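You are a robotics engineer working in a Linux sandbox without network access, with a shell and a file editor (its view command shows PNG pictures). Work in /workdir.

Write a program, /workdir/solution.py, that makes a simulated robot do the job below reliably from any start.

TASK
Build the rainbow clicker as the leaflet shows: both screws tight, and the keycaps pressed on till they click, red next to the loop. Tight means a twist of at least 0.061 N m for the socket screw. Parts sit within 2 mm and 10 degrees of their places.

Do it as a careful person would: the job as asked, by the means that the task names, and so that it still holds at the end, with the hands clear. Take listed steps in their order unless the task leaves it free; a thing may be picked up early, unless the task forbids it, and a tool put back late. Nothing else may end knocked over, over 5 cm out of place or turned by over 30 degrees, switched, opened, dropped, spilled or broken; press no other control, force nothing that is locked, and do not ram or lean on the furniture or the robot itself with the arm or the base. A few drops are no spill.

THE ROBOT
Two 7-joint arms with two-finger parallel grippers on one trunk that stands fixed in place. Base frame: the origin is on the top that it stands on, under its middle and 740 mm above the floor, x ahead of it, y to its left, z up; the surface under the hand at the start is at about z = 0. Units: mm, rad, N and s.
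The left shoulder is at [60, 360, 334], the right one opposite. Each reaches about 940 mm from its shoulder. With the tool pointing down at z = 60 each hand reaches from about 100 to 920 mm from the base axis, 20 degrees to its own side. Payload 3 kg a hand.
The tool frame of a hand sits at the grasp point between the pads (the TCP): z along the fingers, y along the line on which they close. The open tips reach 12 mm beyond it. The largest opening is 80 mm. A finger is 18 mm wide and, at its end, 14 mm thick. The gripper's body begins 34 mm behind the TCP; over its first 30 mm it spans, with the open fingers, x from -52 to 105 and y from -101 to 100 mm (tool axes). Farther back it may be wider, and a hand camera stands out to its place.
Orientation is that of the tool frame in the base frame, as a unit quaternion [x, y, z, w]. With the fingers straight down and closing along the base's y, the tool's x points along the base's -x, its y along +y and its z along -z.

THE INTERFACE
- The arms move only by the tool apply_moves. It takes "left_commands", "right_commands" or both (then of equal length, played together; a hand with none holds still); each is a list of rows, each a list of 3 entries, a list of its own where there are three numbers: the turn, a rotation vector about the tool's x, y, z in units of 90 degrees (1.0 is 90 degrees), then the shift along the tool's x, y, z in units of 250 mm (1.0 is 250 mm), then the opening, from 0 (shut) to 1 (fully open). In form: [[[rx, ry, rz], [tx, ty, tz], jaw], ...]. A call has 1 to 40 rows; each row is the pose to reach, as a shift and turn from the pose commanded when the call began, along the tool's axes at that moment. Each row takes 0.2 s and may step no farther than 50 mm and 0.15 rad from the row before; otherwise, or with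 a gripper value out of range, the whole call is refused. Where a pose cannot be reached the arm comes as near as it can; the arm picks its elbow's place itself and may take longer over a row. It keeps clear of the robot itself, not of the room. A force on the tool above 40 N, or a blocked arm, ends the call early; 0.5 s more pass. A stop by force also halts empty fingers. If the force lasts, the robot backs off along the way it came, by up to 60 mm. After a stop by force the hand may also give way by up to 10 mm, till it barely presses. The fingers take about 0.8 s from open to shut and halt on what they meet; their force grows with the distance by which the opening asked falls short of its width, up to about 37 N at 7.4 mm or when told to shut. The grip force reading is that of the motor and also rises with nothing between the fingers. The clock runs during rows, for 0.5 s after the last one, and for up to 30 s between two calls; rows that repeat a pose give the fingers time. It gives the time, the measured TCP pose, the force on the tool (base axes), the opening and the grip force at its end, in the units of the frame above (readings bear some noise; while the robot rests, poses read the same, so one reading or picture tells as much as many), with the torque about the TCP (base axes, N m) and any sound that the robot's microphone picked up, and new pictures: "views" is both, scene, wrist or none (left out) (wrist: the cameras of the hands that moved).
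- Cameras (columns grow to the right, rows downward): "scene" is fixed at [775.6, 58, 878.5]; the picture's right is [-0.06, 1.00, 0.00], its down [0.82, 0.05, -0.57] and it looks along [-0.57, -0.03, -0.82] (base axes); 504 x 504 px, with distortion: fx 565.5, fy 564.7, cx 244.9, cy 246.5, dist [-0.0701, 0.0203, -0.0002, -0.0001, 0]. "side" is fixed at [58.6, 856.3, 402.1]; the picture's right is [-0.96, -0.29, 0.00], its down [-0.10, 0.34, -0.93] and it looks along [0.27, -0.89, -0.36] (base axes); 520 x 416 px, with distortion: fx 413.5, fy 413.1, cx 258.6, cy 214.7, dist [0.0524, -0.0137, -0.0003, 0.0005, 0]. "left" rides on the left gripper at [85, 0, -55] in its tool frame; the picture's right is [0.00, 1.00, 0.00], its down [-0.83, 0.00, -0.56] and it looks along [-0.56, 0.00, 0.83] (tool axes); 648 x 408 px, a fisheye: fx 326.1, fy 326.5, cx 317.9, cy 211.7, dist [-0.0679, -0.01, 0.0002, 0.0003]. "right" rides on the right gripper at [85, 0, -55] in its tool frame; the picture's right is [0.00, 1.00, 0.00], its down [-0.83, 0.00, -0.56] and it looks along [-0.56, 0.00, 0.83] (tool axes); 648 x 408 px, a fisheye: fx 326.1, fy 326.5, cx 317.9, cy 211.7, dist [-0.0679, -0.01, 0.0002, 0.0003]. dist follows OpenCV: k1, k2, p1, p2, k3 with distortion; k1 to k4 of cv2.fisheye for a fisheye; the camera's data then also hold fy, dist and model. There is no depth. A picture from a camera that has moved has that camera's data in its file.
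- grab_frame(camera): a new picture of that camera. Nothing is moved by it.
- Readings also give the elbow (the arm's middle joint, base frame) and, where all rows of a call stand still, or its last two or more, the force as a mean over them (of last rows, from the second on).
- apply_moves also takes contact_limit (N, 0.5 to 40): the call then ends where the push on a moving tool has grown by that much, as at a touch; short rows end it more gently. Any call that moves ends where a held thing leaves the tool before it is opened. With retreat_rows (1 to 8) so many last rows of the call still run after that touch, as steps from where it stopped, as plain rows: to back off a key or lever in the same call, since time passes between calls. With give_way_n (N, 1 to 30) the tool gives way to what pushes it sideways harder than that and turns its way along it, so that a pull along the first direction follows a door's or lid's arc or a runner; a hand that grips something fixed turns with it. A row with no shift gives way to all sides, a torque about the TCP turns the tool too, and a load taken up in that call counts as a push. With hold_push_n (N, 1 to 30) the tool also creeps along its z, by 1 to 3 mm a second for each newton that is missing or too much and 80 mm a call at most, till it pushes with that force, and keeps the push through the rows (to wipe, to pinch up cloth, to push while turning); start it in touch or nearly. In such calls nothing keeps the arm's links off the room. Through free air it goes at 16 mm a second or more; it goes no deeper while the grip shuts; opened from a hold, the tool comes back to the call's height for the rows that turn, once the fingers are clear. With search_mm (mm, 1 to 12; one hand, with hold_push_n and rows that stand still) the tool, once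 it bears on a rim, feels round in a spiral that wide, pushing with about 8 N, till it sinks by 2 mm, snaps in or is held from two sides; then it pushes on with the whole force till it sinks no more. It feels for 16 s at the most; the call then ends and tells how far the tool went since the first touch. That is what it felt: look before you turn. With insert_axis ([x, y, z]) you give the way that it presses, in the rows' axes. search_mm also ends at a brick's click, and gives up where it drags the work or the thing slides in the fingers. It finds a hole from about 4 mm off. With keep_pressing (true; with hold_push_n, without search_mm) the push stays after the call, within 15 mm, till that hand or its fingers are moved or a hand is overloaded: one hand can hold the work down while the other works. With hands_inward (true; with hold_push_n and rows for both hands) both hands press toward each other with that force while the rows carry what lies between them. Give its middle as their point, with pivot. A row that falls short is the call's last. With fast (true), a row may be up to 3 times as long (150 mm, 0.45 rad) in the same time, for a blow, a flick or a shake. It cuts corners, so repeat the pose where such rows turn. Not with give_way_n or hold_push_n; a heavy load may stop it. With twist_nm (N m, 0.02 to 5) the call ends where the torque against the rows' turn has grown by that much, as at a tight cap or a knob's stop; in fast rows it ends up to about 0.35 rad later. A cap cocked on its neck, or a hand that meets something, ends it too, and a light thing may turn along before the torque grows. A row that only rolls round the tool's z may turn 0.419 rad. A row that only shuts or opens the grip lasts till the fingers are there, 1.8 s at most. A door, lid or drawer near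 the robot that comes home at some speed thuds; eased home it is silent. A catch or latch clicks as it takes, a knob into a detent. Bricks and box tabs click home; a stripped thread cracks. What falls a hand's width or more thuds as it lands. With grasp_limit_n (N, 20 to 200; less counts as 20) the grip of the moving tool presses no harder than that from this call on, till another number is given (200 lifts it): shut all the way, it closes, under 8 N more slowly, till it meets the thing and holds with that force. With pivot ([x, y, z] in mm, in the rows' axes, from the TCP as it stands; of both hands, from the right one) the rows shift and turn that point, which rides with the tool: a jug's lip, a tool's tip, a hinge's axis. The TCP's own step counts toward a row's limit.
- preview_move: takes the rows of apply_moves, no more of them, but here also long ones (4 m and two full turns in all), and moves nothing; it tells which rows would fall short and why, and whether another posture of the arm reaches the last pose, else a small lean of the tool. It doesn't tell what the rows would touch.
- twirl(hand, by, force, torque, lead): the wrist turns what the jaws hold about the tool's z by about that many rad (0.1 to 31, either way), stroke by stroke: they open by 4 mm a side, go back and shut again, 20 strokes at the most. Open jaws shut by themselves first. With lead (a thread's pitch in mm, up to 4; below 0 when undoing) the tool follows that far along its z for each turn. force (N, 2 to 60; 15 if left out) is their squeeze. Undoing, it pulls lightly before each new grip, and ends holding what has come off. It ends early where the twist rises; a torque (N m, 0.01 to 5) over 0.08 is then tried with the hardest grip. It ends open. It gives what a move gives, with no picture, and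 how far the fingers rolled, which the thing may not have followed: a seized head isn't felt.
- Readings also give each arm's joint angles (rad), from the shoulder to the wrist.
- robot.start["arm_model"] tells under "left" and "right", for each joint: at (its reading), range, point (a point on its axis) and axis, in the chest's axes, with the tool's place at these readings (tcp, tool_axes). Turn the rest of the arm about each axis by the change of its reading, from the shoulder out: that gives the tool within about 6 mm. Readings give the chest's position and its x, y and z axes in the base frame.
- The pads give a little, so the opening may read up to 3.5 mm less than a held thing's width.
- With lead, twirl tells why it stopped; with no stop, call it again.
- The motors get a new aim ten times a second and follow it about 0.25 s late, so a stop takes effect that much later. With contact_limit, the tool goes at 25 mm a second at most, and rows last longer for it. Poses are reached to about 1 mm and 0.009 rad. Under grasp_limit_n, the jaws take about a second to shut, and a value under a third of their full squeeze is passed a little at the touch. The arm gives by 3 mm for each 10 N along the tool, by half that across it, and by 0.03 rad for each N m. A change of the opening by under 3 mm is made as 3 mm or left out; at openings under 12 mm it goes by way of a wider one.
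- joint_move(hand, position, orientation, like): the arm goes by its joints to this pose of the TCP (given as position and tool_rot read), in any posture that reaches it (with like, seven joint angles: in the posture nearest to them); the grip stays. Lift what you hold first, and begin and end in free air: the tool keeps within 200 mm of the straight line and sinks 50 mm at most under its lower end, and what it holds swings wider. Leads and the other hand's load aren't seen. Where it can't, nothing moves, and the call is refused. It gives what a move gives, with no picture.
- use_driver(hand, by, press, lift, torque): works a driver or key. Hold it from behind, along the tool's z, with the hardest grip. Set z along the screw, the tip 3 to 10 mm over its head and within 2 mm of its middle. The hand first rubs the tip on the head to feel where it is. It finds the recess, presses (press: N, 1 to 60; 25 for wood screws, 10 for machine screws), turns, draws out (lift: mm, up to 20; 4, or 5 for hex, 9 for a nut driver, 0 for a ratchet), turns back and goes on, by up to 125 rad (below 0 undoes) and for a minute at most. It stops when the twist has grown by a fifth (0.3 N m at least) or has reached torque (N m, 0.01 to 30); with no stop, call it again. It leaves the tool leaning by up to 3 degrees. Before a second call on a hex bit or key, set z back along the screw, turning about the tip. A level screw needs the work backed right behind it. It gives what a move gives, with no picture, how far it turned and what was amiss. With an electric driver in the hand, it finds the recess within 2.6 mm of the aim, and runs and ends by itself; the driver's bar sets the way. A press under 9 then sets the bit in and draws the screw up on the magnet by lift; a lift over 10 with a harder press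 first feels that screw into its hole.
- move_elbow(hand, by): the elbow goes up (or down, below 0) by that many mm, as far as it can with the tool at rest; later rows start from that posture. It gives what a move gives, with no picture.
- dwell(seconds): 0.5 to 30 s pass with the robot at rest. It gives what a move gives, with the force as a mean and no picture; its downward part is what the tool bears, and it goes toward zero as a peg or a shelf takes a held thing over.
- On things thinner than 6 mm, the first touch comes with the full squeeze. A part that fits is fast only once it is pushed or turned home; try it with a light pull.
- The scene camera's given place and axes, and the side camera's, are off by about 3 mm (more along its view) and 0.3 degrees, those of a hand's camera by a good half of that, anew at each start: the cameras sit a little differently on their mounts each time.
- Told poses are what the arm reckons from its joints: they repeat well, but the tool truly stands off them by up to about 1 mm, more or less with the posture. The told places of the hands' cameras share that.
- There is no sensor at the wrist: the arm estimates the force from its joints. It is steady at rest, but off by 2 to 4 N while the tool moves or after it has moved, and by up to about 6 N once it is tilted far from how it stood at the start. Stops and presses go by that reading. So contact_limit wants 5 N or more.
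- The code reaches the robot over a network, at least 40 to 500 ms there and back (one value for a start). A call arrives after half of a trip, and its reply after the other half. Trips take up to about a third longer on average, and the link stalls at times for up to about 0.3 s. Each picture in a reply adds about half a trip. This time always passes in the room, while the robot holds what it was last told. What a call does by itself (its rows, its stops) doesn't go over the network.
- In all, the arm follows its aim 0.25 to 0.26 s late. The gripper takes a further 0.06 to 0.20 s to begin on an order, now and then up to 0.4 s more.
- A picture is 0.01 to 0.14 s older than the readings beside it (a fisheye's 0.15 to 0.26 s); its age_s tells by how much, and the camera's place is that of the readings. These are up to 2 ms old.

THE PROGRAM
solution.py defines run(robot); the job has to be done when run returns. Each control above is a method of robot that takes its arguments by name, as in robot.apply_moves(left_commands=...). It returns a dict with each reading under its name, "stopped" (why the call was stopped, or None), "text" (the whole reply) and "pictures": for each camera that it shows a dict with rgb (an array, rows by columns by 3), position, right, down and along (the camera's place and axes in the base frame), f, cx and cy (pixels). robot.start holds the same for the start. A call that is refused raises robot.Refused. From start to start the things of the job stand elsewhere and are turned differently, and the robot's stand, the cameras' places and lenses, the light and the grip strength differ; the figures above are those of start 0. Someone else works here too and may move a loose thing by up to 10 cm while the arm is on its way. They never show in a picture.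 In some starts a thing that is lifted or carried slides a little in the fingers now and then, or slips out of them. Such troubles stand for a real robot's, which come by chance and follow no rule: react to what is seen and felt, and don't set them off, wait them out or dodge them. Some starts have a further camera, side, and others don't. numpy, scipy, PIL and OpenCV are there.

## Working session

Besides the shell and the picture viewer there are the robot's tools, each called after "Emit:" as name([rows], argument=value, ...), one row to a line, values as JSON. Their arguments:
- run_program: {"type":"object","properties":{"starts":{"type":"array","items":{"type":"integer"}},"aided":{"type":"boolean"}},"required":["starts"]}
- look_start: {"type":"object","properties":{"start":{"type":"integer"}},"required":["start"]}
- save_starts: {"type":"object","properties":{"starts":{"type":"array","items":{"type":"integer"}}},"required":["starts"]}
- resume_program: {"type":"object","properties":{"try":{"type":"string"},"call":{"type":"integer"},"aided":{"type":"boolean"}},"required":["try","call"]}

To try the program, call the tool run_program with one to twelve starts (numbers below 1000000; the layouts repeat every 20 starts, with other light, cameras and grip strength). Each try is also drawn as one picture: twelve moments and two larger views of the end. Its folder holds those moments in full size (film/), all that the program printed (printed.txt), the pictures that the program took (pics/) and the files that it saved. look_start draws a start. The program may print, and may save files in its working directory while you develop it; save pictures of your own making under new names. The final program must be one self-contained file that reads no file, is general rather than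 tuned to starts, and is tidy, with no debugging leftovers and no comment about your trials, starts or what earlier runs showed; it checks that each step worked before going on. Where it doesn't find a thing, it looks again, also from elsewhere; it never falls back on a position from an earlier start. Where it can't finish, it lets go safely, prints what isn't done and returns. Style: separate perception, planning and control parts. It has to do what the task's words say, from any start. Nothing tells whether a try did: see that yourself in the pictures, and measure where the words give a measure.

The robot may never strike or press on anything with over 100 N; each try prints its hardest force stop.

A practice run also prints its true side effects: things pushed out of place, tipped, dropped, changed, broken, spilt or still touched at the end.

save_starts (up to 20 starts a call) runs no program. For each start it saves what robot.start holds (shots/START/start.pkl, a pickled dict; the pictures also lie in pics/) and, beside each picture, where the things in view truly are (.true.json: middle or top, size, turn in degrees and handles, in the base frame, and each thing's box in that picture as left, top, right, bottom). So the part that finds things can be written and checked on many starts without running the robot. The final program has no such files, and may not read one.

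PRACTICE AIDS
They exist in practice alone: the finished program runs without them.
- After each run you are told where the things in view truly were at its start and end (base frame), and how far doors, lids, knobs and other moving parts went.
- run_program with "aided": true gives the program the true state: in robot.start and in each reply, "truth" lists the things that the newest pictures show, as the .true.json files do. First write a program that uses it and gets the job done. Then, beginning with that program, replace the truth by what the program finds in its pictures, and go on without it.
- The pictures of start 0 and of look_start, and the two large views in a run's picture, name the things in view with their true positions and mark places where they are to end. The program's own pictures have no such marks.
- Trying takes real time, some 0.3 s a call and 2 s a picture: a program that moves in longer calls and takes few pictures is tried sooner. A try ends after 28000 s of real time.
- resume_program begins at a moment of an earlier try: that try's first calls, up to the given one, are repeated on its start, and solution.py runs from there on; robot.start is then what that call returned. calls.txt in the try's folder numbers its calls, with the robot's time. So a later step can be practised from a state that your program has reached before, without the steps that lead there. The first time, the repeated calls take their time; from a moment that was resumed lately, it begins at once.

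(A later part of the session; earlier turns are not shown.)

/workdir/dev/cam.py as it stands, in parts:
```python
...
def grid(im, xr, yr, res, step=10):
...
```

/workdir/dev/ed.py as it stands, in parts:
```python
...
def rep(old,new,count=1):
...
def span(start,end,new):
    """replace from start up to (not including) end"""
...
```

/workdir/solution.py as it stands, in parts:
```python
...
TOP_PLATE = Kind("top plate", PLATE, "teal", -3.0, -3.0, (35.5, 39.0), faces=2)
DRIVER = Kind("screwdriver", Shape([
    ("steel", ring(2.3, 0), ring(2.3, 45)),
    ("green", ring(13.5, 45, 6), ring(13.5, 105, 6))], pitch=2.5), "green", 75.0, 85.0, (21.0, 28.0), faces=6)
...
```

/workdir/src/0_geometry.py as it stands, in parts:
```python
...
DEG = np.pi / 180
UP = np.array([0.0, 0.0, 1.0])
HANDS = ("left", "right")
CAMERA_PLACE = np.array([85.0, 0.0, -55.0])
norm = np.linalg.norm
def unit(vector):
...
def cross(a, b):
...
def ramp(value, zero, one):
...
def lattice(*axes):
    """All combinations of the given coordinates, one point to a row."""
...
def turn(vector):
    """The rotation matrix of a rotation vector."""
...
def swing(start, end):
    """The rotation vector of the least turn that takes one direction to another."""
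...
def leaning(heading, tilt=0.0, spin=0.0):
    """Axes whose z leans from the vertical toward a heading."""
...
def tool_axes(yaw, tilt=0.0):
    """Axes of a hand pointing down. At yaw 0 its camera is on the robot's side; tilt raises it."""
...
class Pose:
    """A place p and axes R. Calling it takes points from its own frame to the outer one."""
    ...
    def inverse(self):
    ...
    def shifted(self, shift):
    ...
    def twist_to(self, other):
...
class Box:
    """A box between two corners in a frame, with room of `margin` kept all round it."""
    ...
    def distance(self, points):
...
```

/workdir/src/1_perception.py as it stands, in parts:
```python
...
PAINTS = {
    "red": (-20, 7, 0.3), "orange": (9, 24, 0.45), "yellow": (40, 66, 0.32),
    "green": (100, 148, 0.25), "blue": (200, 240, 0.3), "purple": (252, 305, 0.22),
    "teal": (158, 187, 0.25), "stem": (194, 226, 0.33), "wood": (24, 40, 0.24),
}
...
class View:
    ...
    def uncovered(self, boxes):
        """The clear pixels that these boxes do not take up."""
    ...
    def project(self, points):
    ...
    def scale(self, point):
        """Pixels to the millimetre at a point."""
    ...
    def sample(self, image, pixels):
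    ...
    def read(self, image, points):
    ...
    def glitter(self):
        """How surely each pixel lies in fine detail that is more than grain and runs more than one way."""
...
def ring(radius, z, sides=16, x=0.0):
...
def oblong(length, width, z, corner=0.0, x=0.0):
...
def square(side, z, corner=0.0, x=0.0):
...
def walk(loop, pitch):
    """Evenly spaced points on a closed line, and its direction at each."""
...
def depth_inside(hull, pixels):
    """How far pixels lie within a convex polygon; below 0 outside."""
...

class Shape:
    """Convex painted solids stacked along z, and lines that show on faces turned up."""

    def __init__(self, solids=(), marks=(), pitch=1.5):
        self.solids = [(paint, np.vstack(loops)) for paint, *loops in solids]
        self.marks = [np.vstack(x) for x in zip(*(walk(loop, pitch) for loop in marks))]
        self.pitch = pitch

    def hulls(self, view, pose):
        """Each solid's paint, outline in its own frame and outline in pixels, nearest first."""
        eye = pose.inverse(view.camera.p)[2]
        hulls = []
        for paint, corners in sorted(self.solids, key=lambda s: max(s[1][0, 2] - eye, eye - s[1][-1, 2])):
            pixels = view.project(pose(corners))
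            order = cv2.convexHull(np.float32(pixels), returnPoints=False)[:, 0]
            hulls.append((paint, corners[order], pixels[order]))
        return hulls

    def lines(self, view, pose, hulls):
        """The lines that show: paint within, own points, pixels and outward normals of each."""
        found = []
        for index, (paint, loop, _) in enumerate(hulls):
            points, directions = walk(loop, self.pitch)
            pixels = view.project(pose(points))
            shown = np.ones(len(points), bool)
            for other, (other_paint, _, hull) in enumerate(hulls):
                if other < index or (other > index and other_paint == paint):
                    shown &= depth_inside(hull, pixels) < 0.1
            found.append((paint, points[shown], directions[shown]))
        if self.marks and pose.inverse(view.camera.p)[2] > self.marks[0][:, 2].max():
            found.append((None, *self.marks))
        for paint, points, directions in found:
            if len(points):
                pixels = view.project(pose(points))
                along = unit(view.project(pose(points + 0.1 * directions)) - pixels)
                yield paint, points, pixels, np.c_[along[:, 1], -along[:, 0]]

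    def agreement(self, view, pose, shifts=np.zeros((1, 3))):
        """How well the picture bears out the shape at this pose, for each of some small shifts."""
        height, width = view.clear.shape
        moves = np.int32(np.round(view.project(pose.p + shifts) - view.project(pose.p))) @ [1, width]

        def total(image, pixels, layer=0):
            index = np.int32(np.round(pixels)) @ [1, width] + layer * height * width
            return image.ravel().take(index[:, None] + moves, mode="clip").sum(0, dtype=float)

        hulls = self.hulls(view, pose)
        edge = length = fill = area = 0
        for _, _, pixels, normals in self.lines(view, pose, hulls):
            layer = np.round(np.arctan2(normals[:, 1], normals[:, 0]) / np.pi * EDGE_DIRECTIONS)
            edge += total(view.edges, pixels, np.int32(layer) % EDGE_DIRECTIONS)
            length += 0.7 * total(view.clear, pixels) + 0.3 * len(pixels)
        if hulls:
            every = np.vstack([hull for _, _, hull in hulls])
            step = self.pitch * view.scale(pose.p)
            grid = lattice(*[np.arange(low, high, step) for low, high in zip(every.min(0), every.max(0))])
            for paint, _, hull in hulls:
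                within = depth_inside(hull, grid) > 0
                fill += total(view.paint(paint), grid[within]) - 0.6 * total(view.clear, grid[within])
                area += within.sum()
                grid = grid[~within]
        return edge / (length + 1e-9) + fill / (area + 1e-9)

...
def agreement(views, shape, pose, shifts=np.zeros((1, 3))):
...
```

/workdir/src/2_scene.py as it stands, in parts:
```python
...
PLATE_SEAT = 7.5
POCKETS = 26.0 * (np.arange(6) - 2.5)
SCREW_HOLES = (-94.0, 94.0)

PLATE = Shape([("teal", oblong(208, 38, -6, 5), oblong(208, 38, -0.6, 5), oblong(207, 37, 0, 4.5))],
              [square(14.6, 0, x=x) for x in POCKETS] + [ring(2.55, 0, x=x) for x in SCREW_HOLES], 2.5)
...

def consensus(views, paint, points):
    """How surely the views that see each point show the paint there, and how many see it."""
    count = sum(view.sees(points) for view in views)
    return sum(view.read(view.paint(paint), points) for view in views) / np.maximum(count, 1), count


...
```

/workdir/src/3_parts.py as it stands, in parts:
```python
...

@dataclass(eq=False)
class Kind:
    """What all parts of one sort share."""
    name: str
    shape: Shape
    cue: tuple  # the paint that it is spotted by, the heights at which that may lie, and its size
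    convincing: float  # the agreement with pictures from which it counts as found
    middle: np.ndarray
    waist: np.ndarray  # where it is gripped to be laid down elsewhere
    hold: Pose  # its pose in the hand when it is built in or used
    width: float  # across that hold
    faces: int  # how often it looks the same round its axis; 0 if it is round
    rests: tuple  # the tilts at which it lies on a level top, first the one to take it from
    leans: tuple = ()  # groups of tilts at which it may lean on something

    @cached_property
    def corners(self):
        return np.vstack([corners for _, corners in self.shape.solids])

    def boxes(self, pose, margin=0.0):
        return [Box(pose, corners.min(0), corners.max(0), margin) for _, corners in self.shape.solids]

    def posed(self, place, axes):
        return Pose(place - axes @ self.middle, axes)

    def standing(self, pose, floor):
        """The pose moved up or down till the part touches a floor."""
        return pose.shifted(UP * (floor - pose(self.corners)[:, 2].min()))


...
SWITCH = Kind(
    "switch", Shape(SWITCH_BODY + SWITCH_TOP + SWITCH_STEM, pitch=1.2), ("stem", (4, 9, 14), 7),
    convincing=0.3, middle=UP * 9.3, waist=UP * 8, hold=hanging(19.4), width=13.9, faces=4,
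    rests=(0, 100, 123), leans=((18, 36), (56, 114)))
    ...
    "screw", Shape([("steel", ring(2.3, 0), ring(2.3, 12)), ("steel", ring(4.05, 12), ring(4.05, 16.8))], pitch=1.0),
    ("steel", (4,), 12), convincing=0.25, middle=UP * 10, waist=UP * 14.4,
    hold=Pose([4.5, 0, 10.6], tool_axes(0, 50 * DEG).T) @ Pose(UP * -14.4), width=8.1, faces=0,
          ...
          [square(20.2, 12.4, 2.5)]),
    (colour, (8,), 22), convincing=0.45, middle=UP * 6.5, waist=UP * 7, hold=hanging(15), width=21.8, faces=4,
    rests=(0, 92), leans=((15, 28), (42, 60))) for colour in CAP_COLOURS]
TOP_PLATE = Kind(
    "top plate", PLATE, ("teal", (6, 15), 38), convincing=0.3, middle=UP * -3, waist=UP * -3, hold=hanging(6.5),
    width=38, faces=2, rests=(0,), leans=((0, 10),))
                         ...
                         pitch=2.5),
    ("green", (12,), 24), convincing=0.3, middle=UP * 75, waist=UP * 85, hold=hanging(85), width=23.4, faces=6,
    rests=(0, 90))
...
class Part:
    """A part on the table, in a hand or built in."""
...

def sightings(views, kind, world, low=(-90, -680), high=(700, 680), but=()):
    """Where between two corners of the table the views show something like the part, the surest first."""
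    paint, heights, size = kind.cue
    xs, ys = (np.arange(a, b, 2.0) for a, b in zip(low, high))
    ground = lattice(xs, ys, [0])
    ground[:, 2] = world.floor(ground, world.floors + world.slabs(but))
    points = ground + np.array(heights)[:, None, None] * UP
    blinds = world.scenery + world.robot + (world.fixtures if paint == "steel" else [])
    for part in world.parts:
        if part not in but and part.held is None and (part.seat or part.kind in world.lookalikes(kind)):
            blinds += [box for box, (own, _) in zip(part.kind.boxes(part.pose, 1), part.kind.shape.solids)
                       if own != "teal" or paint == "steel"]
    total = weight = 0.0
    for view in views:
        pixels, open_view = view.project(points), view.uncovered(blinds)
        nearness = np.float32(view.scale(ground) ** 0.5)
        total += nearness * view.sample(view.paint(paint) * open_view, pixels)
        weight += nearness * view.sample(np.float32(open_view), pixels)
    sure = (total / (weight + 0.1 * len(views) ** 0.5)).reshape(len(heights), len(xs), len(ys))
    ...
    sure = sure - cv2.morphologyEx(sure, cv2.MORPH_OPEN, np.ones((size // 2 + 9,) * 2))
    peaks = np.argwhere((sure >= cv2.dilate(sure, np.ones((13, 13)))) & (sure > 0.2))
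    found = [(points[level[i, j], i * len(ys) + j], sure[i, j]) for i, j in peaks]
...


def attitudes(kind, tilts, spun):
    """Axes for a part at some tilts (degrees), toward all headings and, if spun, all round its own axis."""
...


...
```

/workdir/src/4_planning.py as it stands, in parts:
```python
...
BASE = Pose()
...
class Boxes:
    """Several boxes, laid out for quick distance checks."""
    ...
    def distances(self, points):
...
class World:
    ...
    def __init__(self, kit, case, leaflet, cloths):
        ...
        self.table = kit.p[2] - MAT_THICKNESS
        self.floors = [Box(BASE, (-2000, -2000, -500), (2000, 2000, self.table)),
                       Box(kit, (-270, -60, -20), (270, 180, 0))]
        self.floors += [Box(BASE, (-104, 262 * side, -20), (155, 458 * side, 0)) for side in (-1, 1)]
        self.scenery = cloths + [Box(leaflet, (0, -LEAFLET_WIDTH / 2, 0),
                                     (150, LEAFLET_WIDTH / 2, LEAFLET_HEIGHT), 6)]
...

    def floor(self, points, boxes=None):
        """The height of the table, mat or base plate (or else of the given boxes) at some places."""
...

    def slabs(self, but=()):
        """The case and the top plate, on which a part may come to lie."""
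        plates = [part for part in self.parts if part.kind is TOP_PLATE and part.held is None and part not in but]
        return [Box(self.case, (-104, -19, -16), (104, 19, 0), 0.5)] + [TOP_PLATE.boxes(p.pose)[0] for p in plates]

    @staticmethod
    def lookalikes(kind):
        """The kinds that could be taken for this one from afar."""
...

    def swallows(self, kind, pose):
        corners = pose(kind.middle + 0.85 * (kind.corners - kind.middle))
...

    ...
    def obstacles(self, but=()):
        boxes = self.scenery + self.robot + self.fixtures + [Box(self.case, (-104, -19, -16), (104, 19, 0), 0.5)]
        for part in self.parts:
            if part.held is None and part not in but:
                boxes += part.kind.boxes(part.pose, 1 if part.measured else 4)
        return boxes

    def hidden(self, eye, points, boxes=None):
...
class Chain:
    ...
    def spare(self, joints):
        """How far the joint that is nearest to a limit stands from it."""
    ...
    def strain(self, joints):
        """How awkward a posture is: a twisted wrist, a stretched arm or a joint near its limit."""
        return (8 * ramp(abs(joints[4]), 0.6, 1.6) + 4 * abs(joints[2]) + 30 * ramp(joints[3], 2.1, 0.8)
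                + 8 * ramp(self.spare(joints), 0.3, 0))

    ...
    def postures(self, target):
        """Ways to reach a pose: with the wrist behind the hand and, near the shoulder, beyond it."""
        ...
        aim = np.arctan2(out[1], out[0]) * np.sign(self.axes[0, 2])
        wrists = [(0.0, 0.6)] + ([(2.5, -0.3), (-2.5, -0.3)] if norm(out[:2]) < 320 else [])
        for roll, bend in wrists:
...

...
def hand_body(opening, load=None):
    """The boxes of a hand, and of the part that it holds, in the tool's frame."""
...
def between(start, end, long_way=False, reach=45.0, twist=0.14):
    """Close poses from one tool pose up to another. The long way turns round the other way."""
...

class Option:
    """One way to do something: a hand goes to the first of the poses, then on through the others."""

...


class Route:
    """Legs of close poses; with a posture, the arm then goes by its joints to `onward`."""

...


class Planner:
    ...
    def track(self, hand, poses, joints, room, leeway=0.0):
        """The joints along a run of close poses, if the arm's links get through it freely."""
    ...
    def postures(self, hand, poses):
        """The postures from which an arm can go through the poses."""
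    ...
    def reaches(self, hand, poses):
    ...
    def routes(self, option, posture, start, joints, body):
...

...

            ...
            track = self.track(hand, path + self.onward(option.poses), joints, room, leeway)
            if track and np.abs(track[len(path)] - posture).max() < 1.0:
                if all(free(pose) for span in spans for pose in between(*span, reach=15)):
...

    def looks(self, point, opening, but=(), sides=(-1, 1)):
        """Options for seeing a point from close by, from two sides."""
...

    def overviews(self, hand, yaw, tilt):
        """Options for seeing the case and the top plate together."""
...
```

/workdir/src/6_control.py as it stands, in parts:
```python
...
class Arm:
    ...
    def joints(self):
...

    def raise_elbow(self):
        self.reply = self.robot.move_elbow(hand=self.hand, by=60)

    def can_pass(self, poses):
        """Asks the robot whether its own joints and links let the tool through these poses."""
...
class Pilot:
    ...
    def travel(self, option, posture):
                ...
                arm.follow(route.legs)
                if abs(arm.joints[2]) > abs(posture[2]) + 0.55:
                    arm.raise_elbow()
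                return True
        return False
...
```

```bash
cd /workdir && cat > /tmp/e.py <<'E'
exec(open('dev/ed.py').read())
span('def sightings','def attitudes','''def spots(views, paint, ground, heights, size, blinds):
    """How surely the views show a patch of a paint, of about that size, over each point of a 2 mm grid."""
    points = ground + np.reshape(heights, (-1, 1, 1, 1)) * UP
    total = weight = 0.0
    for view in views:
        sure = view.glitter() if paint == "steel" else view.paint(paint)
        shown = np.float32(cv2.erode(view.uncovered(blinds), np.ones((7, 7) if paint == "steel" else (3, 3))))
        pixels, nearness = view.project(points), np.float32(view.scale(ground) ** 0.5)
        total += nearness * view.sample(sure * shown, pixels)
        weight += nearness * view.sample(shown, pixels)
    sure = np.max([cv2.GaussianBlur(layer, (0, 0), size / 8) for layer in total / (weight + 0.05 * len(views))], 0)
    return sure - cv2.morphologyEx(sure, cv2.MORPH_OPEN, np.ones((size // 2 + 9,) * 2))


def sightings(views, kind, world, low=(-90, -570), high=(640, 570)):
    """Places between two corners of the table that show something like the part, with how surely they do."""
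    xs, ys = (np.arange(a, b, 2.0) for a, b in zip(low, high))
    ground = lattice(xs, ys, [0]).reshape(len(xs), len(ys), 3)
    ground[..., 2] = world.floor(ground, world.floors + world.slabs())
    sure = sum(share * spots(views, paint, ground, heights, size, world.blinds(kind, paint))
               for paint, heights, size, share in kind.cues)
    peaks = (sure >= cv2.dilate(sure, np.ones((15, 15)))) & (sure > 0.25)
    return sorted(zip(ground[peaks] + UP * np.mean(kind.cues[0][1]), sure[peaks]), key=lambda entry: -entry[1])


''')
rep("    cue: tuple  # the paint that it is spotted by, the heights at which that may lie, and its size","    cues: list  # what it is spotted by: a paint, the heights where that may lie, its size and its weight")
rep('("stem", (4, 9, 14), 7)','\n    [("stem", (4, 9, 14), 7, 0.7), ("black", (4, 10), 15, 0.7)]')
rep('pitch=1.2), \n','pitch=1.2),\n')
rep('("steel", (4,), 12)','[("steel", (4,), 12, 1)]')
rep('(colour, (8,), 22)','[(colour, (8,), 22, 1)]')
rep('("teal", (6, 15), 38)','[("teal", (6, 15), 38, 1)]')
rep('("green", (12,), 24)','[("green", (12,), 24, 1)]')
span('    @staticmethod\n    def lookalikes','    def swallows','''    def blinds(self, kind, paint):
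        """Boxes round the known things that could be taken for a part by this paint."""
        boxes = self.scenery + self.robot + (self.fixtures if paint not in PAINTS else [])
        alike = {"stem": ("stem", "blue"), "blue": ("stem", "blue")}.get(paint, [paint])
        for part in self.parts:
            if part.held is None and (part.seat or (part.kind is not kind and part.kind.width > kind.width)):
                solids = zip(part.kind.boxes(part.pose, 1 if part.measured else 3), part.kind.shape.solids)
                boxes += [box for box, (own, _) in solids if own in alike or paint not in PAINTS]
        return boxes

''')
E
python /tmp/e.py; python dev/t_census.py | sed 's/red.*swi/swi/'
```

```text
16 4s swi:0.68/0 0.66/1 0.61/1 0.46/3 0.43/1 0.41X[ 447. -109.] 0.38X[ 321. -141.] 0.34X[ 325. -115.] 0.32/1 | scr:0.91/5 0.84/7 0.78X[-403.  -93.] 0.73X[-217.  -95.] 0.69X[-97. 231.]
0 5s swi:0.62/0 0.59/1 0.47/2 0.43X[ 422. -159.] 0.40/0 0.38X[-423. -114.] 0.38X[ 285. -193.] 0.37/4 0.35/1 | scr:0.88/4 0.87/7 0.77X[364.  79.] 0.76X[-170.  -85.] 0.72X[-375.  -39.]
1 5s swi:0.62/1 0.61/0 0.59/1 0.58/0 0.53/5 0.50X[-432. -124.] 0.45/1 0.34X[422. -76.] 0.34X[398. -75.] | scr:0.86/4 0.79/6 0.75X[448. -69.] 0.72X[-269. -104.] 0.70X[-459. -111.]
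10 5s swi:0.50/2 0.45/4 0.42/2 0.39X[-416.  -94.] 0.37X[ 426. -123.] 0.36/1 0.34X[ 294. -150.] 0.34/1 0.30X[-246. -153.] | scr:0.91/3 0.76/1 0.75X[-424.  -61.] 0.69X[-279.  -49.] 0.68X[ 476. -120.]
12 5s swi:0.55/2 0.51/1 0.50/2 0.48/2 0.38X[ 587. -102.] 0.36/3 0.35/1 0.30X[-292.  -66.] | scr:0.88/5 0.81X[364.  81.] 0.81X[384.  80.] 0.76X[-302.  -41.] 0.74/8
13 5s swi:0.73/2 0.62/1 0.60/2 0.53/1 0.50/2 0.49/0 0.38X[ 243. -103.] 0.32X[-456. -158.] 0.28X[215. 141.] | scr:0.83/4 0.83/6 0.77X[361.  80.] 0.73X[-449.  -80.] 0.69X[ 73. -85.]
18 5s swi:0.63/1 0.59/2 0.52/0 0.46/1 0.44/1 0.37X[279. -82.] 0.31X[-399.  -76.] 0.30X[-214. -186.] 0.27X[-531.   14.] | scr:0.91/5 0.84/4 0.75X[324. -79.] 0.73X[134. -63.] 0.71X[-570.   23.]
19 4s swi:0.64/2 0.64/1 0.61/1 0.59/1 0.59/2 0.55/1 0.45X[-381. -116.] 0.32X[ 301. -130.] 0.31X[428. -47.] | scr:0.78/2 0.74/1 0.73X[344.  72.] 0.73X[362.  74.] 0.73X[-234.  -98.]
5 4s swi:0.56/1 0.51/2 0.51X[489. -71.] 0.50/7 0.47/1 0.44/1 0.43X[-362. -169.] 0.31/6 0.29X[ 342. -124.] | scr:0.91/5 0.86/4 0.72X[-381. -161.] 0.71X[515. -58.] 0.70X[365.  76.]
```

```bash
cd /workdir && for r in 009 010 011 012; do echo "== $r"; sed -n '/^def run/,$p' runs/${r}_start0/solution.py | head -50; done | cut -c1-220 | head -120; tail -32 runs/011_start0/log.txt | cut -c1-200; tail -40 runs/012_start0/log.txt | cut -c1-200
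```

```text
== 009
def run(robot):
    L, R = arms(robot); L.jaw=0
    push(L,7,1.5,5)
    r=L.shot('q0'); log(brief(L,r),near(r,'socket screw',L.p))
    r=L.grip(18); L.move(L.p+30*Z); r=L.shot('q1'); log(brief(L,r),near(r,'socket screw',L.p))
    L.move([330,150,160]);L.move(L.p,L.R@Rot.from_euler('z',-np.pi/2).as_matrix());L.move([380,330,260],pose(0))
    D=np.array([426.6,-194,0]); Rd=pose(35)
    R.move([400,-200,200],Rd); R.grip(45); R.move(D+150*Z,Rd); R.shot('q2')
    fine(R,D+93*Z,Rd,.4); r=R.grip(0); log(brief(R,r)); R.move(D+170*Z,Rd);r=R.shot('q3'); log(brief(R,r),near(r,'hex screwdriver',R.p))
    R.move(B(-94,0,150),Rd); fine(R,B(-94,0.3,1.5+17+85.5+6),Rd); r=R.shot('q4'); log(brief(R,r),near(r,'hex screwdriver',R.p),near(r,'socket screw',B(-94)))
    for i in range(2):
        r=robot.use_driver(hand='right',by=80,press=10,lift=5,torque=.1); R.st['last']={**R.st['last'],**r}; log(brief(R,r)); log([l for l in r['text'].split('\n') if not l.startswith(('left','right_','chest'))], r['righ
        stop=r['stopped']
        r=R.shot('q%d'%(5+i)); log(brief(R,r),near(r,'hex screwdriver',R.p),near(r,'socket screw',B(-94)))
        break
== 010
def run(robot):
    L, R = arms(robot); R.jaw=0; t0=time.time()
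    D=np.array([426.6,-194,0]); Rd=pose(35)
    for i in range(4):
        R.move(R.p+6*Z); fine(R,B(-94,0,107-i),Rd,.5); log(R.get('joint angles'))
        r=robot.use_driver(hand='right',by=80,press=10,lift=5,torque=.12); R.st['last']={**R.st['last'],**r}; log(brief(R,r)); log([l for l in r['text'].split('\n') if not l.startswith(('left','right_','chest'))], r['rig
        stop=r['stopped']
        r=R.shot('q%d'%(i)); log(brief(R,r),near(r,'hex screwdriver',R.p),near(r,'socket screw',B(-94)))
        if stop: break
    R.move(R.p+40*Z); R.move(D+170*Z,Rd); fine(R,D+140*Z,Rd); R.shot('q4'); r=R.move(D+92*Z,Rd,step=5,contact_limit=8); log(brief(R,r),time.time()-t0)
    if R.p[2]>97: return
    R.move(R.p+1*Z); R.grip(45); R.move(D+170*Z,Rd)
    C=np.array([354,-166,0]); Rc=pose(105)
    R.move([330,-130,170],Rc); R.grip(34); R.move(C+130*Z,Rc); R.shot('q5');Rc=pose(15)
    R.move(C+130*Z,Rc);R.move(C+60*Z,Rc,step=10,contact_limit=8);R.shot('q6')
    R.grip(28)
    fine(R,C+23*Z,Rc); r=R.grip(0);log(brief(R,r)); R.move(C+70*Z,Rc); r=R.shot('q7'); log(brief(R,r),near(r,'keycap',R.p))
    R.move(B(-65,0,60),Rc);Rc=pose(94.9);R.move(B(-65,0,60),Rc); fine(R,B(-65,0,33),Rc); r=R.shot('q8'); log(brief(R,r),near(r,'keycap',R.p),near(r,'key switch',R.p))
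    push(R,18,1,32)
    R.do([[[0,0,0],[0,0,-7/250],0]]);log(brief(R)); R.grip(32); R.move(R.p+20*Z); r=R.shot('q9'); log(brief(R,r),near(r,'keycap',R.p),time.time()-t0)
== 011
def run(robot):
    L, R = arms(robot); R.jaw=0; t0=time.time()
    H=B(-94,0); H[:2]=[264.2,120.9]
    R.move(R.p+6*Z); R.move([*H[:2],131],pose(35)); 
    def roll(a,dz=0,step=.41,**kw):
        n=int(np.ceil(abs(a)/step)); return R.do([[[0,0,a*i/n/(np.pi/2)],[0,0,dz/250],0] for i in range(1,n+1)],**kw)
    roll(-np.pi*.999); log(brief(R),R.get('joint angles'))
    z=128
    for i in range(10):
        fine(R,[*H[:2],z],pose(215),.35,3)
        r=R.do([[[0,0,0],[0,0,0],0]]*4,hold_push_n=6); log('push',brief(R,r),r['right_torque'])
        r=roll(np.pi*4/3,hold_push_n=6,twist_nm=.15); log('turn',brief(R,r),r['right_torque'],r['right_joint angles'],r['time_s'])
        stop=r['stopped']
        r=R.shot('q%d'%i); log(near(r,'hex screwdriver',R.p),near(r,'socket screw',B(-94)),time.time()-t0)
        if stop: break
        z=R.p[2]+5
        R.do([[[0,0,0],[0,0,-7/250],0]]); roll(-np.pi*4/3)
    for i in range(25):
        r=roll(.06); log(brief(R,r),r['right_torque'],r['right_joint angles'][6])
        if r.get('heard'): break
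    r=R.shot('r0'); log(near(r,'hex screwdriver',R.p),near(r,'socket screw',B(-94)),time.time()-t0)
== 012
def run(robot):
    L, R = arms(robot); R.jaw=0; t0=time.time()
    H=B(-94,0); H[:2]=[264.2,120.9]
    R.move(R.p+6*Z); R.move([*H[:2],131],pose(35)); 
    def roll(a,dz=0,step=.41,**kw):
        n=int(np.ceil(abs(a)/step)); return R.do([[[0,0,a*i/n/(np.pi/2)],[0,0,dz/250],0] for i in range(1,n+1)],**kw)
    roll(-np.pi*.999); log(brief(R),R.get('joint angles'))
    z=126
    for i in range(6):
        fine(R,[*H[:2],z],pose(215),.45,2)
        r=R.do([[[0,0,0],[0,0,d/250],0] for d in (3,5,7)]); log('push',brief(R,r),r['right_torque'])
        r=roll(np.pi*4/3); log('turn',brief(R,r),r['right_torque'],r['time_s'])
        r=R.shot('q%d'%i); t=near(r,'socket screw',B(-94)); log(near(r,'hex screwdriver',R.p),t,time.time()-t0)
        z=R.p[2]+5
        R.do([[[0,0,0],[0,0,-7/250],0]]*2); roll(-np.pi*4/3)
    fine(R,[*H[:2],z],pose(215),.45,2)
    r=R.do([[[0,0,0],[0,0,d/250],0] for d in (3,5,7)]); log('push',brief(R,r),r['right_torque'])
    for i in range(30):
        r=roll(.14); log(brief(R,r),r['right_torque'][2],round(np.degrees(np.arctan2(-R.R[1,0],-R.R[0,0]))))
        if i%5==4: r2=R.shot('r0'); log(near(r2,'hex screwdriver',R.p),near(r2,'socket screw',B(-94)))
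        if r.get('heard'): break
    r=R.shot('r0'); log(near(r,'hex screwdriver',R.p),near(r,'socket screw',B(-94)),time.time()-t0)
[263.7, 120.8, 131.2] F[-0.6, 0.6, 0.6] w23.5 g37.0  [0.237, 0.421, 0.902, 2.299, -0.552, 0.644, -2.185]
  fine 2 [-0.1 -0.1 -0.3]
push [263.8, 120.5, 123.9] F[1.7, 1.9, 1.7] w23.5 g37.4  [-0.19, 0.2, -0.09]
turn [264.0, 120.8, 123.1] F[0.8, -0.9, 0.6] w23.5 g37.0 {'stopped': 'stopped in row 2 (right hand): the torque grew by the amount asked; the commanded pose is now the measured one'} [0.08, 0.03, -0.0
([264.0, 121.0, 91.0], 78.0, 0) ([264.0, 121.0, 31.0], 71.0, 0) 15.7528555393219
[263.5, 121.1, 123.9] F[0.0, 1.0, 0.2] w23.5 g37.0  [-0.1, -0.03, 0.01] -1.873
[263.5, 121.1, 123.4] F[-0.3, 1.6, 0.8] w23.5 g37.2  [-0.17, 0.01, -0.06] -1.817
[263.8, 120.7, 123.0] F[0.0, 1.1, 0.5] w23.5 g37.4  [-0.07, 0.01, -0.07] -1.761
[263.6, 120.7, 123.3] F[0.0, 1.0, -0.7] w23.5 g36.5  [-0.04, 0.03, -0.06] -1.71
[264.0, 120.9, 123.5] F[0.5, -0.5, 0.4] w23.5 g37.2  [0.08, -0.02, -0.04] -1.658
[264.3, 120.7, 123.1] F[1.0, -0.5, 0.3] w23.5 g37.1  [0.06, 0.07, -0.09] -1.599
[264.0, 120.8, 123.0] F[0.4, 1.0, 1.0] w23.5 g37.2  [-0.16, 0.08, -0.14] -1.553
[263.9, 120.8, 123.1] F[1.4, 0.1, 0.6] w23.5 g36.8  [-0.08, 0.06, -0.11] -1.494
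[264.0, 120.7, 122.8] F[0.3, -0.1, 1.7] w23.5 g36.8  [-0.08, 0.07, -0.15] -1.438
[263.7, 120.6, 123.8] F[0.6, 0.4, 1.6] w23.5 g37.0  [-0.03, 0.13, -0.07] -1.382
[263.8, 120.6, 123.5] F[0.8, 0.9, -0.4] w23.5 g37.1  [-0.09, 0.03, -0.05] -1.332
[264.1, 120.6, 123.0] F[0.2, 0.0, 0.0] w23.5 g36.8  [-0.03, 0.1, -0.12] -1.276
[264.0, 120.5, 123.3] F[1.5, 1.3, -1.3] w23.5 g36.8  [-0.18, 0.24, -0.14] -1.223
[263.9, 120.6, 122.9] F[0.4, 0.4, 0.7] w23.5 g37.2  [-0.02, 0.14, -0.07] -1.171
[264.0, 120.5, 123.5] F[-0.5, -0.4, -0.3] w23.5 g37.0  [0.08, -0.02, 0.01] -1.119
[263.9, 120.5, 123.0] F[0.3, 0.3, 0.7] w23.5 g37.1  [-0.11, 0.12, 0.01] -1.059
[263.9, 120.5, 122.8] F[1.0, 0.8, 1.7] w23.5 g37.0  [-0.08, 0.08, 0.01] -1.002
[263.7, 121.6, 123.9] F[-0.2, 1.0, 0.1] w23.5 g37.2  [-0.14, -0.07, -0.14] -0.946
[263.6, 121.4, 123.5] F[0.5, -0.5, 0.8] w23.5 g36.8  [0.0, 0.07, -0.15] -0.899
[263.8, 121.5, 123.3] F[1.4, 0.3, 0.5] w23.5 g37.0  [-0.12, 0.14, -0.14] -0.841
[263.9, 121.4, 123.0] F[-0.2, -0.5, 0.2] w23.5 g37.0  [0.0, -0.01, -0.12] -0.785
[263.9, 121.2, 123.2] F[0.7, -0.8, 0.0] w23.5 g36.8  [0.03, 0.1, -0.18] -0.733
[263.9, 121.2, 123.6] F[1.4, 0.1, 1.1] w23.5 g37.4  [-0.06, 0.12, -0.14] -0.674
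[263.9, 121.3, 123.1] F[0.2, 0.1, -0.5] w23.5 g36.7  [-0.14, -0.01, -0.1] -0.616
[263.9, 121.3, 123.8] F[0.5, 0.5, 1.8] w23.5 g36.3  [-0.15, -0.08, -0.05] -0.567
([264.0, 121.0, 91.0], -8.0, 0) ([264.0, 121.0, 31.0], 71.0, 0) 46.663867235183716
([264.0, 122.0, 86.0], -145.0, 0) ([265.0, 122.0, 28.0], -167.0, 0) 130.9673728942871
  fine 1 [ 0.8 -0.5  0. ]
push [264.8, 121.7, 120.6] F[-0.5, -1.8, 13.5] w23.5 g36.9  [-0.57, 0.0, -0.15]
[264.6, 122.1, 117.7] F[-0.4, 0.6, 5.2] w23.5 g37.4  -0.08 -153
[264.9, 121.6, 117.7] F[-1.5, -0.3, 7.4] w23.5 g36.9  -0.08 -161
[265.0, 121.2, 117.4] F[-0.7, 0.4, 5.5] w23.5 g37.1  -0.08 -169
[265.1, 121.7, 117.5] F[-0.7, 0.5, 6.6] w23.5 g37.0  -0.06 -177
[264.5, 121.1, 117.4] F[0.7, 0.7, 4.4] w23.5 g36.9  0.03 175
([265.0, 122.0, 86.0], 55.0, 0) ([265.0, 122.0, 28.0], 152.0, 0)
[265.2, 122.1, 117.3] F[-0.1, -1.4, 6.4] w23.5 g36.9  -0.11 167
[264.8, 121.7, 117.2] F[-0.1, -0.3, 6.2] w23.5 g37.2  -0.09 159
[264.7, 121.8, 117.2] F[1.5, -0.4, 5.0] w23.5 g37.6  -0.08 151
[264.6, 121.6, 117.2] F[-0.3, 1.0, 6.0] w23.5 g37.2  -0.02 143
[265.0, 121.9, 117.1] F[-1.2, -1.5, 6.2] w23.5 g36.9  -0.13 135
([265.0, 122.0, 85.0], 15.0, 0) ([265.0, 122.0, 28.0], 113.0, 0)
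[264.7, 121.3, 117.1] F[0.4, -0.5, 4.4] w23.5 g37.4  -0.06 127
[265.1, 121.5, 117.1] F[0.1, 0.9, 5.4] w23.5 g36.4  -0.15 119
[265.1, 121.9, 117.2] F[0.8, -0.9, 6.0] w23.5 g36.7  -0.02 111
[265.4, 121.7, 117.2] F[-1.4, -0.1, 5.9] w23.5 g37.2  -0.04 103
[265.1, 121.8, 117.1] F[1.5, -0.8, 6.2] w23.5 g36.7  -0.09 95
([265.0, 122.0, 85.0], -25.0, 0) ([265.0, 122.0, 27.0], 73.0, 0)
[264.9, 121.5, 117.1] F[1.7, -0.6, 6.0] w23.5 g36.5  -0.03 87
[265.1, 121.8, 117.1] F[-0.4, -0.6, 6.6] w23.5 g36.8  0.06 79
[265.1, 121.4, 117.1] F[-0.9, 1.0, 5.0] w23.5 g37.2  -0.05 71
[264.4, 121.8, 117.2] F[0.7, -0.5, 6.5] w23.5 g37.6  0.04 63
[264.9, 121.6, 117.2] F[0.9, -0.2, 5.4] w23.5 g36.9  0.06 55
([265.0, 122.0, 85.0], -65.0, 0) ([265.0, 122.0, 27.0], 34.0, 0)
[264.6, 121.8, 117.1] F[3.2, -1.3, 5.2] w23.5 g36.7  0.13 47
[264.4, 121.4, 117.2] F[1.0, 0.6, 5.7] w23.5 g37.1  0.19 39
[265.2, 121.5, 117.0] F[1.4, 1.1, 6.2] w23.5 g37.0  0.2 31
[264.8, 121.1, 117.1] F[1.1, 0.1, 4.6] w23.5 g36.7  0.3 23
[265.3, 121.6, 117.0] F[1.3, 0.3, 6.4] w23.5 g37.2  0.25 16
([265.0, 122.0, 85.0], -104.0, 0) ([265.0, 122.0, 27.0], -4.0, 0)
[264.9, 121.3, 117.1] F[0.6, 1.4, 5.4] w23.5 g37.2  0.36 7
[264.9, 121.3, 117.1] F[2.3, 1.2, 4.8] w23.5 g37.3  0.44 0
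[264.9, 121.2, 117.1] F[1.0, 1.4, 4.3] w23.5 g37.1  0.46 -8
[265.2, 121.1, 117.1] F[0.2, 1.9, 4.8] w23.5 g36.8  0.61 -16
[264.3, 121.3, 117.2] F[2.7, 1.4, 5.2] w23.5 g36.9  0.69 -24
([264.0, 122.0, 85.0], -144.0, 1) ([265.0, 122.0, 28.0], -43.0, 1)
([264.0, 122.0, 85.0], -144.0, 1) ([265.0, 122.0, 28.0], -43.0, 1) 238.72476315498352
```

```bash
cd /workdir && cat > /tmp/e.py <<'E'
exec(open('dev/ed.py').read())
# ---- shapes
span('class Shape:','    def agreement(self','''class Shape:
    """Convex painted solids, in stacks that stand along x, and lines that show on faces turned up."""

    def __init__(self, solids=(), marks=(), pitch=1.5):
        self.solids = [(paint, np.vstack(loops)) for paint, *loops in solids]
        self.marks = [np.vstack(x) for x in zip(*(walk(loop, pitch) for loop in marks))]
        self.pitch = pitch

    def hulls(self, view, pose):
        """Each solid's paint, outline in its own frame and outline in pixels, nearest first."""
        eye = pose.inverse(view.camera.p)

        def remoteness(solid):
            low, high = solid[1].min(0), solid[1].max(0)
            aside = np.inf if high[0] - low[0] > 50 else abs(round((low[0] + high[0]) / 2) - eye[0])
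            return aside, max(low[2] - eye[2], eye[2] - high[2])

        hulls = []
        for paint, corners in sorted(self.solids, key=remoteness):
            pixels = view.project(pose(corners))
            order = cv2.convexHull(np.float32(pixels), returnPoints=False)[:, 0]
            hulls.append((paint, corners[order], pixels[order]))
        return hulls

    def lines(self, view, pose, hulls):
        """The lines that show: paint within, own points, pixels and outward normals of each."""
        found = [(paint, *walk(loop, self.pitch), hulls[:index] + [h for h in hulls[index + 1:] if h[0] == paint])
                 for index, (paint, loop, _) in enumerate(hulls)]
        if self.marks and pose.inverse(view.camera.p)[2] > self.marks[0][:, 2].max():
            found.append((None, *self.marks, [h for h in hulls if h[1][:, 2].max() > self.marks[0][0, 2] + 0.3]))
        for paint, points, directions, nearer in found:
            pixels = view.project(pose(points))
            for _, _, hull in nearer:
                shown = depth_inside(hull, pixels) < 0.1
                points, directions, pixels = points[shown], directions[shown], pixels[shown]
            if len(points):
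                along = unit(view.project(pose(points + 0.1 * directions)) - pixels)
                yield paint, points, pixels, np.c_[along[:, 1], -along[:, 0]]

''')
span('PLATE = Shape(','def consensus','''
def plate_shape(top=0.0, solids=()):
    slab = "teal", oblong(208, 38, top - 6, 5), oblong(208, 38, top - 0.6, 5), oblong(207, 37, top, 4.5)
    marks = [square(14.6, top, x=x) for x in POCKETS] + [ring(2.55, top, x=x) for x in SCREW_HOLES]
    return Shape([slab, *solids], marks, pitch=2)


def case_shape(solids=()):
    marks = [square(14.3, 0, x=x) for x in POCKETS] + [ring(2.3, 1.5, x=x) for x in SCREW_HOLES]
    return Shape(solids, marks + [oblong(208, 38, 0, 5)], pitch=2)


PLATE = plate_shape()
LOOP = Shape(marks=[ring(9, 0, x=-111), ring(4.5, 0, x=-111)])


''')
rep('''def spots(views''','''def clicker_shape(parts):
    """What shows of the case and of those parts that are built in, in the case's frame."""
    built = [part for part in parts if part.seat]
    closed = any(part.kind is TOP_PLATE for part in built)
    surface = np.array([-np.inf, -np.inf, PLATE_SEAT if closed else 0])
    solids = [(paint, np.maximum(part.seat(corners), surface)) for part in built
              for paint, corners in part.kind.shape.solids if part.seat(corners)[:, 2].max() > surface[2] + 0.5]
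    return plate_shape(PLATE_SEAT, solids) if closed else case_shape(solids)


def spots(views''')
rep('''    peaks = (sure >=''','''    if any(paint not in PAINTS for paint, *_ in kind.cues):
        sure[np.any([box.distance(ground) < 15 for box in world.base_plates], 0)] *= 0.7
    peaks = (sure >=''')
rep("& (sure > 0.25)","& (sure > 0.2)")
# ---- world
span('        self.floors = [Box(BASE, (-2000','        self.scenery =','''        self.base_plates = [Box(BASE, (-104, 262 * side, -20), (155, 458 * side, 0)) for side in (-1, 1)]
        self.floors = [Box(BASE, (-2000, -2000, -500), (2000, 2000, self.table)),
                       Box(kit, (-270, -60, -20), (270, 180, 0))] + self.base_plates
''')
rep("self.fixtures + [Box(self.case, (-104, -19, -16), (104, 19, 0), 0.5)]","self.fixtures + self.slabs()[:1]")
rep("1 if part.measured else 4)","0.3 if part.seat else 1 if part.measured else 4)")
rep("def slabs(self, but=()):","def slabs(self):")
rep(" and part.held is None and part not in but]"," and part.held is None]")
rep('''    def floor(self, points, boxes=None):''','''    def move_case(self, case):
        self.case = case
        for part in self.parts:
            if part.seat:
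                part.pose = case @ part.seat

    def loose(self, kind):
        return [part for part in self.parts if part.kind is kind and part.seat is None and part.held is None]

    def floor(self, points, boxes=None):''')
# ---- chain
rep('''        return (8 * ramp(abs(joints[4]), 0.6, 1.6) + 4 * abs(joints[2]) + 30 * ramp(joints[3], 2.1, 0.8)
                + 8 * ramp(self.spare(joints), 0.3, 0))''','''        return (14 * ramp(abs(joints[4]), 0.6, 1.6) + 12 * ramp(abs(joints[5]), 0.4, 0.1) + 4 * abs(joints[2])
                + 30 * ramp(joints[3], 2.1, 0.8) + 8 * ramp(self.spare(joints), 0.3, 0))''')
rep("a twisted wrist, a stretched arm","a twisted or straight wrist, a stretched arm")
rep("([(2.5, -0.3), (-2.5, -0.3)] if","([(2.5, -0.3), (-2.5, -0.3), (1.4, 0.3), (-1.4, 0.3)] if")
rep("np.abs(track[len(path)] - posture).max() < 1.0","np.abs(track[len(path)] - posture)[3:].max() < 1.0")
span('class Option:','class Route:','''@dataclass(eq=False)
class Option:
    """One way to do something: a hand goes to the first of the poses, then on through the others."""
    cost: float
    hand: str
    poses: list
    opening: float = None


''')
span('    def looks(self','    def overviews','')
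span('    def overviews',None,'\n')
# ---- control
span('    def raise_elbow','    def can_pass','')
rep('''                if abs(arm.joints[2]) > abs(posture[2]) + 0.55:
                    arm.raise_elbow()
''','')
E
python /tmp/e.py
cat > src/5_handling.py <<'E'
# ======================================================================================
# Planning: looks, grasps and where to put things
# ======================================================================================

GRASP_TILTS = np.array([0, 15, -15, 30, -29, 44]) * DEG
STROKE_STEP = 60 * DEG


def spins(kind):
    """The turns about its own axis under which a part stays the same."""
    return [Pose(R=leaning(angle)) for angle in np.linspace(0, 2 * np.pi, kind.faces or 18, endpoint=False)]


def closing_lines(part):
    """Directions along which the fingers can close on a part, each with a cost and the point to close on."""
    kind, pose = part.kind, part.pose
    if kind.faces or abs(pose.R[2, 2]) > 0.9:
        return [(0, (pose @ spin).R[:, 1], pose(kind.waist)) for spin in spins(kind)]
    across = unit(cross(pose.R[:, 2], UP))
    return [line for sign in (1, -1)
            for line in ((0, sign * across, pose(kind.waist)), (40, sign * pose.R[:, 2], part.place))]


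class Handling:
    """Works out the options for seeing, taking and putting down parts."""

    def __init__(self, planner):
        self.planner, self.world = planner, planner.world
        self.failures = []

    def doubt(self, tool):
        """The extra cost of a tool pose that has failed before."""
        twists = [tool.twist_to(failed) for failed in self.failures]
        return 30 * sum(norm(twist[:3]) < 10 and norm(twist[3:]) < 0.4 for twist in twists)

    def looks(self, point, earlier=(), but=(), tilts=(15, 30, 45, 0, 60, -15)):
        """Options for seeing a point from close by, and from another side than the earlier views."""
        obstacles = self.world.obstacles(but)
        room, body = Boxes(self.world.floors + self.world.obstacles()), hand_body(80)
        obstacles = [box for box in obstacles if box.distance(point) > 3]
        found = []
        for yaw, tilt, far, aside in lattice(np.arange(0, 360, 30), tilts, [1, 1.4, 2], [0, -45, 45]):
            axes = tool_axes(yaw * DEG, tilt * DEG)
            sight = axes @ np.array([-65, aside, 110]) * far
            pose = Pose(point - sight - axes @ CAMERA_PLACE, axes)
            apart = min([norm(swing(unit(sight), unit(point - view.camera.p))) for view in earlier], default=1)
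            slant = norm(swing(unit(sight), -UP))
            cost = 40 * (far - 1) + 90 * ramp(apart, 0.85, 0.2) + 50 * ramp(slant, 0.6, 1.2) + 5 * slant
            if room.gap(body, pose, 12) >= 12:
                found.append((cost + self.doubt(pose), pose))
        eyes = np.reshape([pose(CAMERA_PLACE) for _, pose in found], (-1, 3))
        return [Option(cost + 100 * blind, hand, [pose], 80.0) for hand in HANDS
                for (cost, pose), blind in zip(found, self.world.hidden(point, eyes, obstacles))]

    def overviews(self, hand, yaw, tilt):
        """Options for seeing the case and the top plate together."""
        room, body = self.planner.room(hand), hand_body(80)
        for aside, far, along in lattice([0, -0.3, 0.3], [180, 220, 270], [0, -60, 60]):
            axes = tool_axes(yaw + aside, tilt)
            pose = Pose(self.world.kit([along, 45, 16]) - axes @ (CAMERA_PLACE + far * unit([-1.0, 0, 2])), axes)
            if room.gap(body, pose) > 15:
                yield Option(30 * abs(aside) + 0.2 * far + 0.1 * abs(along), hand, [pose], 80.0)

    def approach(self, part, tool, room, rise=0.0):
        """A way down to a grasp, which may be raised by up to `rise`: cost, poses and opening, or None."""
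        span = 2 * np.abs(tool.inverse(part.pose(part.kind.corners))[:, 1]).max()
        back = unit(UP - tool.R[:, 1] * tool.R[2, 1])
        least = 0.7 if rise else -0.5
        for play, cost in ((12, 0), (6, 12)):
            bodies = [hand_body(round(opening)) for opening in (span + play, span)]
            risen = 0.0
            while risen <= rise:
                grasp = tool.shifted(back * risen)
                gap = min(room.gap(body, grasp, 4) for body in bodies)
                if gap >= least:
                    top = part.pose(part.kind.corners)[:, 2].max()
                    above = grasp.shifted(back * (top + 26 - grasp.p[2]))
                    if all(room.gap(bodies[0], pose, 1) > 0.5 for pose in between(grasp, above, reach=6)):
                        return cost + 1.5 * risen + 2 * (4 - gap) + self.doubt(grasp), [above, grasp], span + play
                    break
                risen += np.clip(least + 0.05 - gap, 0.3, 3)
        return None

    def final_grasps(self, part, fees):
        """Options for taking a part in the hold in which it is built in. `fees` is each hand's cost for that."""
        room, hold = Boxes(self.world.floors + self.world.obstacles([part])), part.kind.hold
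        tools = [part.pose @ spin @ hold.inverse for spin in spins(part.kind)]
        if not part.kind.faces:
            tools = [min(tools, key=lambda tool: tool.R[2, 2])]
        for tool in tools:
            way = self.approach(part, tool, room)
            if way:
                yield from (Option(way[0] + fee, hand, *way[1:]) for hand, fee in fees.items())

    def interim_grasps(self, part):
        """Options for taking a part in order to lay it down where it is easier to get."""
        room = Boxes(self.world.floors + self.world.obstacles([part]))
        for cost, line, point in closing_lines(part):
            slope, yaw = np.arcsin(line[2]), np.arctan2(-line[0], line[1])
            rolls = np.unique(np.round(np.clip(slope, -0.4, 0.4) * np.array([0.4, 1]), 1))
            for skew, roll, tilt in lattice([0, -0.25, 0.25, -0.45, 0.45], rolls, GRASP_TILTS):
                askew = np.hypot(skew, 1.5 * (slope - roll))
                if askew > 0.6:
                    continue
                axes = turn(UP * (yaw + skew)) @ turn([roll, 0, 0]) @ tool_axes(0, tilt)
                on_pad = np.array([-11.5 * tilt, 0, 11.8]) - 10 * np.array([-np.sin(tilt), 0, np.cos(tilt)])
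                way = self.approach(part, Pose(point - axes @ on_pad, axes), room, rise=9)
                if way:
                    gripped = axes.T @ turn(swing(line, axes[:, 1])) @ part.pose.R[:, 2]
                    extra = cost + 50 * askew + 6 * abs(tilt) + self.release_costs(part.kind, gripped).min()
                    yield from (Option(100 + way[0] + extra, hand, *way[1:]) for hand in HANDS)

    @staticmethod
    def release_costs(kind, axis):
        """For each tilt of the hand, the cost of letting go of a part whose axis lies so in it."""
        tilts = np.arccos(np.clip([tool_axes(0, tilt)[2] @ axis for tilt in GRASP_TILTS], -1, 1))
        off = np.abs(tilts / DEG - kind.rests[0])
        return (1 if kind.faces else 0.4) * (off + 2 * np.maximum(off - 25, 0))

    def fees(self, kind, tasks):
        """The cost for each hand that can do it of a part's first task. `tasks` gives a hand's options."""
        fees = {}
        for hand in HANDS:
            costs = [option.cost + self.planner.chains[hand].strain(posture)
                     for option in tasks(hand, Part(kind, None, held=kind.hold))
                     for posture in self.planner.postures(hand, option.poses)]
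            if costs:
                fees[hand] = min(costs)
        return fees

    def grasps(self, part, fees):
        options = [option for option in self.final_grasps(part, fees)
                   if self.planner.reaches(option.hand, option.poses)] if part.ready else []
        return options

    def clearings(self, part, count=10):
        """Level free places to lay a part down, each with a cost."""
        places = lattice(np.arange(180, 480, 15), np.arange(-360, 361, 15), [0])
        places[:, 2] = self.world.floor(places)
        radius = norm(part.kind.corners - part.kind.middle, axis=1).max()
        room = Boxes(self.world.obstacles([part])).distances(places + 8 * UP).min(1) - radius
        level = np.ptp(self.world.floor(places[:, None] + ring(min(radius, 40) + 16, 0)), axis=1) < 0.1
        costs = 0.03 * norm(places - [350, 0, 0], axis=1) + 0.4 * np.maximum(0, 55 - room)
        costs[~level | (room < 10)] = np.inf
        for _ in range(count):
            best = costs.argmin()
            if costs[best] < np.inf:
                yield costs[best], places[best]
                costs[norm(places - places[best], axis=1) < 60] = np.inf

    def releases(self, hand, part, opening, fees):
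        """Options for laying a held part down so that a hand can then take it in its final hold."""
        kind, room = part.kind, self.planner.room(hand)
        body, empty = hand_body(opening + 10, part), hand_body(opening + 10)
        costs = self.release_costs(kind, part.held.R[:, 2]) + 6 * np.abs(GRASP_TILTS)
        for (cost, place), yaw in itertools.product(self.clearings(part), np.arange(0, 360, 30) * DEG):
            onward = None
            for index in np.argsort(costs)[:3]:
                pose = kind.standing(kind.posed(place, tool_axes(yaw, GRASP_TILTS[index]) @ part.held.R), place[2] + 0.7)
                tool = pose @ part.held.inverse
                drop = max(0.0, 1.0 - room.gap(empty, tool, 1))
                poses = [tool.shifted(UP * (drop + 30)), tool.shifted(UP * drop)]
                if drop < 10 and min(room.gap(body, step, 1) for step in between(*poses, reach=10)) > 0.3:
                    onward = self.regrasp_cost(kind, pose, place[2], fees) if onward is None else onward
                    yield Option(cost + costs[index] + 2 * drop + onward + self.doubt(poses[1]), hand, poses)

    def regrasp_cost(self, kind, pose, floor, fees):
        """What the final grasp will cost once a part let go in this pose has come to rest."""
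        heading = np.arctan2(pose.R[1, 2], pose.R[0, 2])
        axes = leaning(heading, kind.rests[0] * DEG) if kind.rests[0] else turn(swing(pose.R[:, 2], UP)) @ pose.R
        part = Part(kind, kind.standing(kind.posed(pose(kind.middle), axes), floor))
        return min((option.cost + self.planner.chains[option.hand].strain(posture)
                    for option in self.final_grasps(part, fees)
                    for posture in self.planner.postures(option.hand, option.poses[1:])), default=200)

    def placings(self, seat, hover, hand, part):
        """Options for bringing a held part to a seat from that high above it."""
        room, body = self.planner.room(hand, [part]), hand_body(round(part.kind.width + 8))
        for spin in spins(part.kind):
            tool = seat @ spin @ part.held.inverse
            poses = [tool.shifted(UP * hover), tool]
            gap = min(room.gap(body, pose, 3) for pose in between(*poses, reach=8))
            crosswise = abs(tool.R[:, 1] @ self.world.case.R[:, 0]) * (part.kind.faces == 4)
            if gap > -0.6:
                yield Option(25 * crosswise - 3 * gap + self.doubt(tool), hand, poses)

    def strokes(self, head, hand, driver):
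        """Options for turning a screw: down onto its head, then round clockwise as far as the wrist allows."""
        room, body = self.planner.room(hand), hand_body(round(DRIVER.width))
        for yaw, steps in lattice(np.arange(0, 360, 30) * DEG, [4, 3, 2]):
            poses = [Pose(head, leaning(yaw - k * STROKE_STEP)) @ driver.held.inverse for k in range(int(steps) + 1)]
            if min(room.gap(body, pose) for pose in self.planner.onward(poses)) > 15:
                yield Option(15 * (4 - steps) + self.doubt(poses[0]), hand, [poses[0].shifted(UP * 14)] + poses)


E
```

```text
(no output)
```

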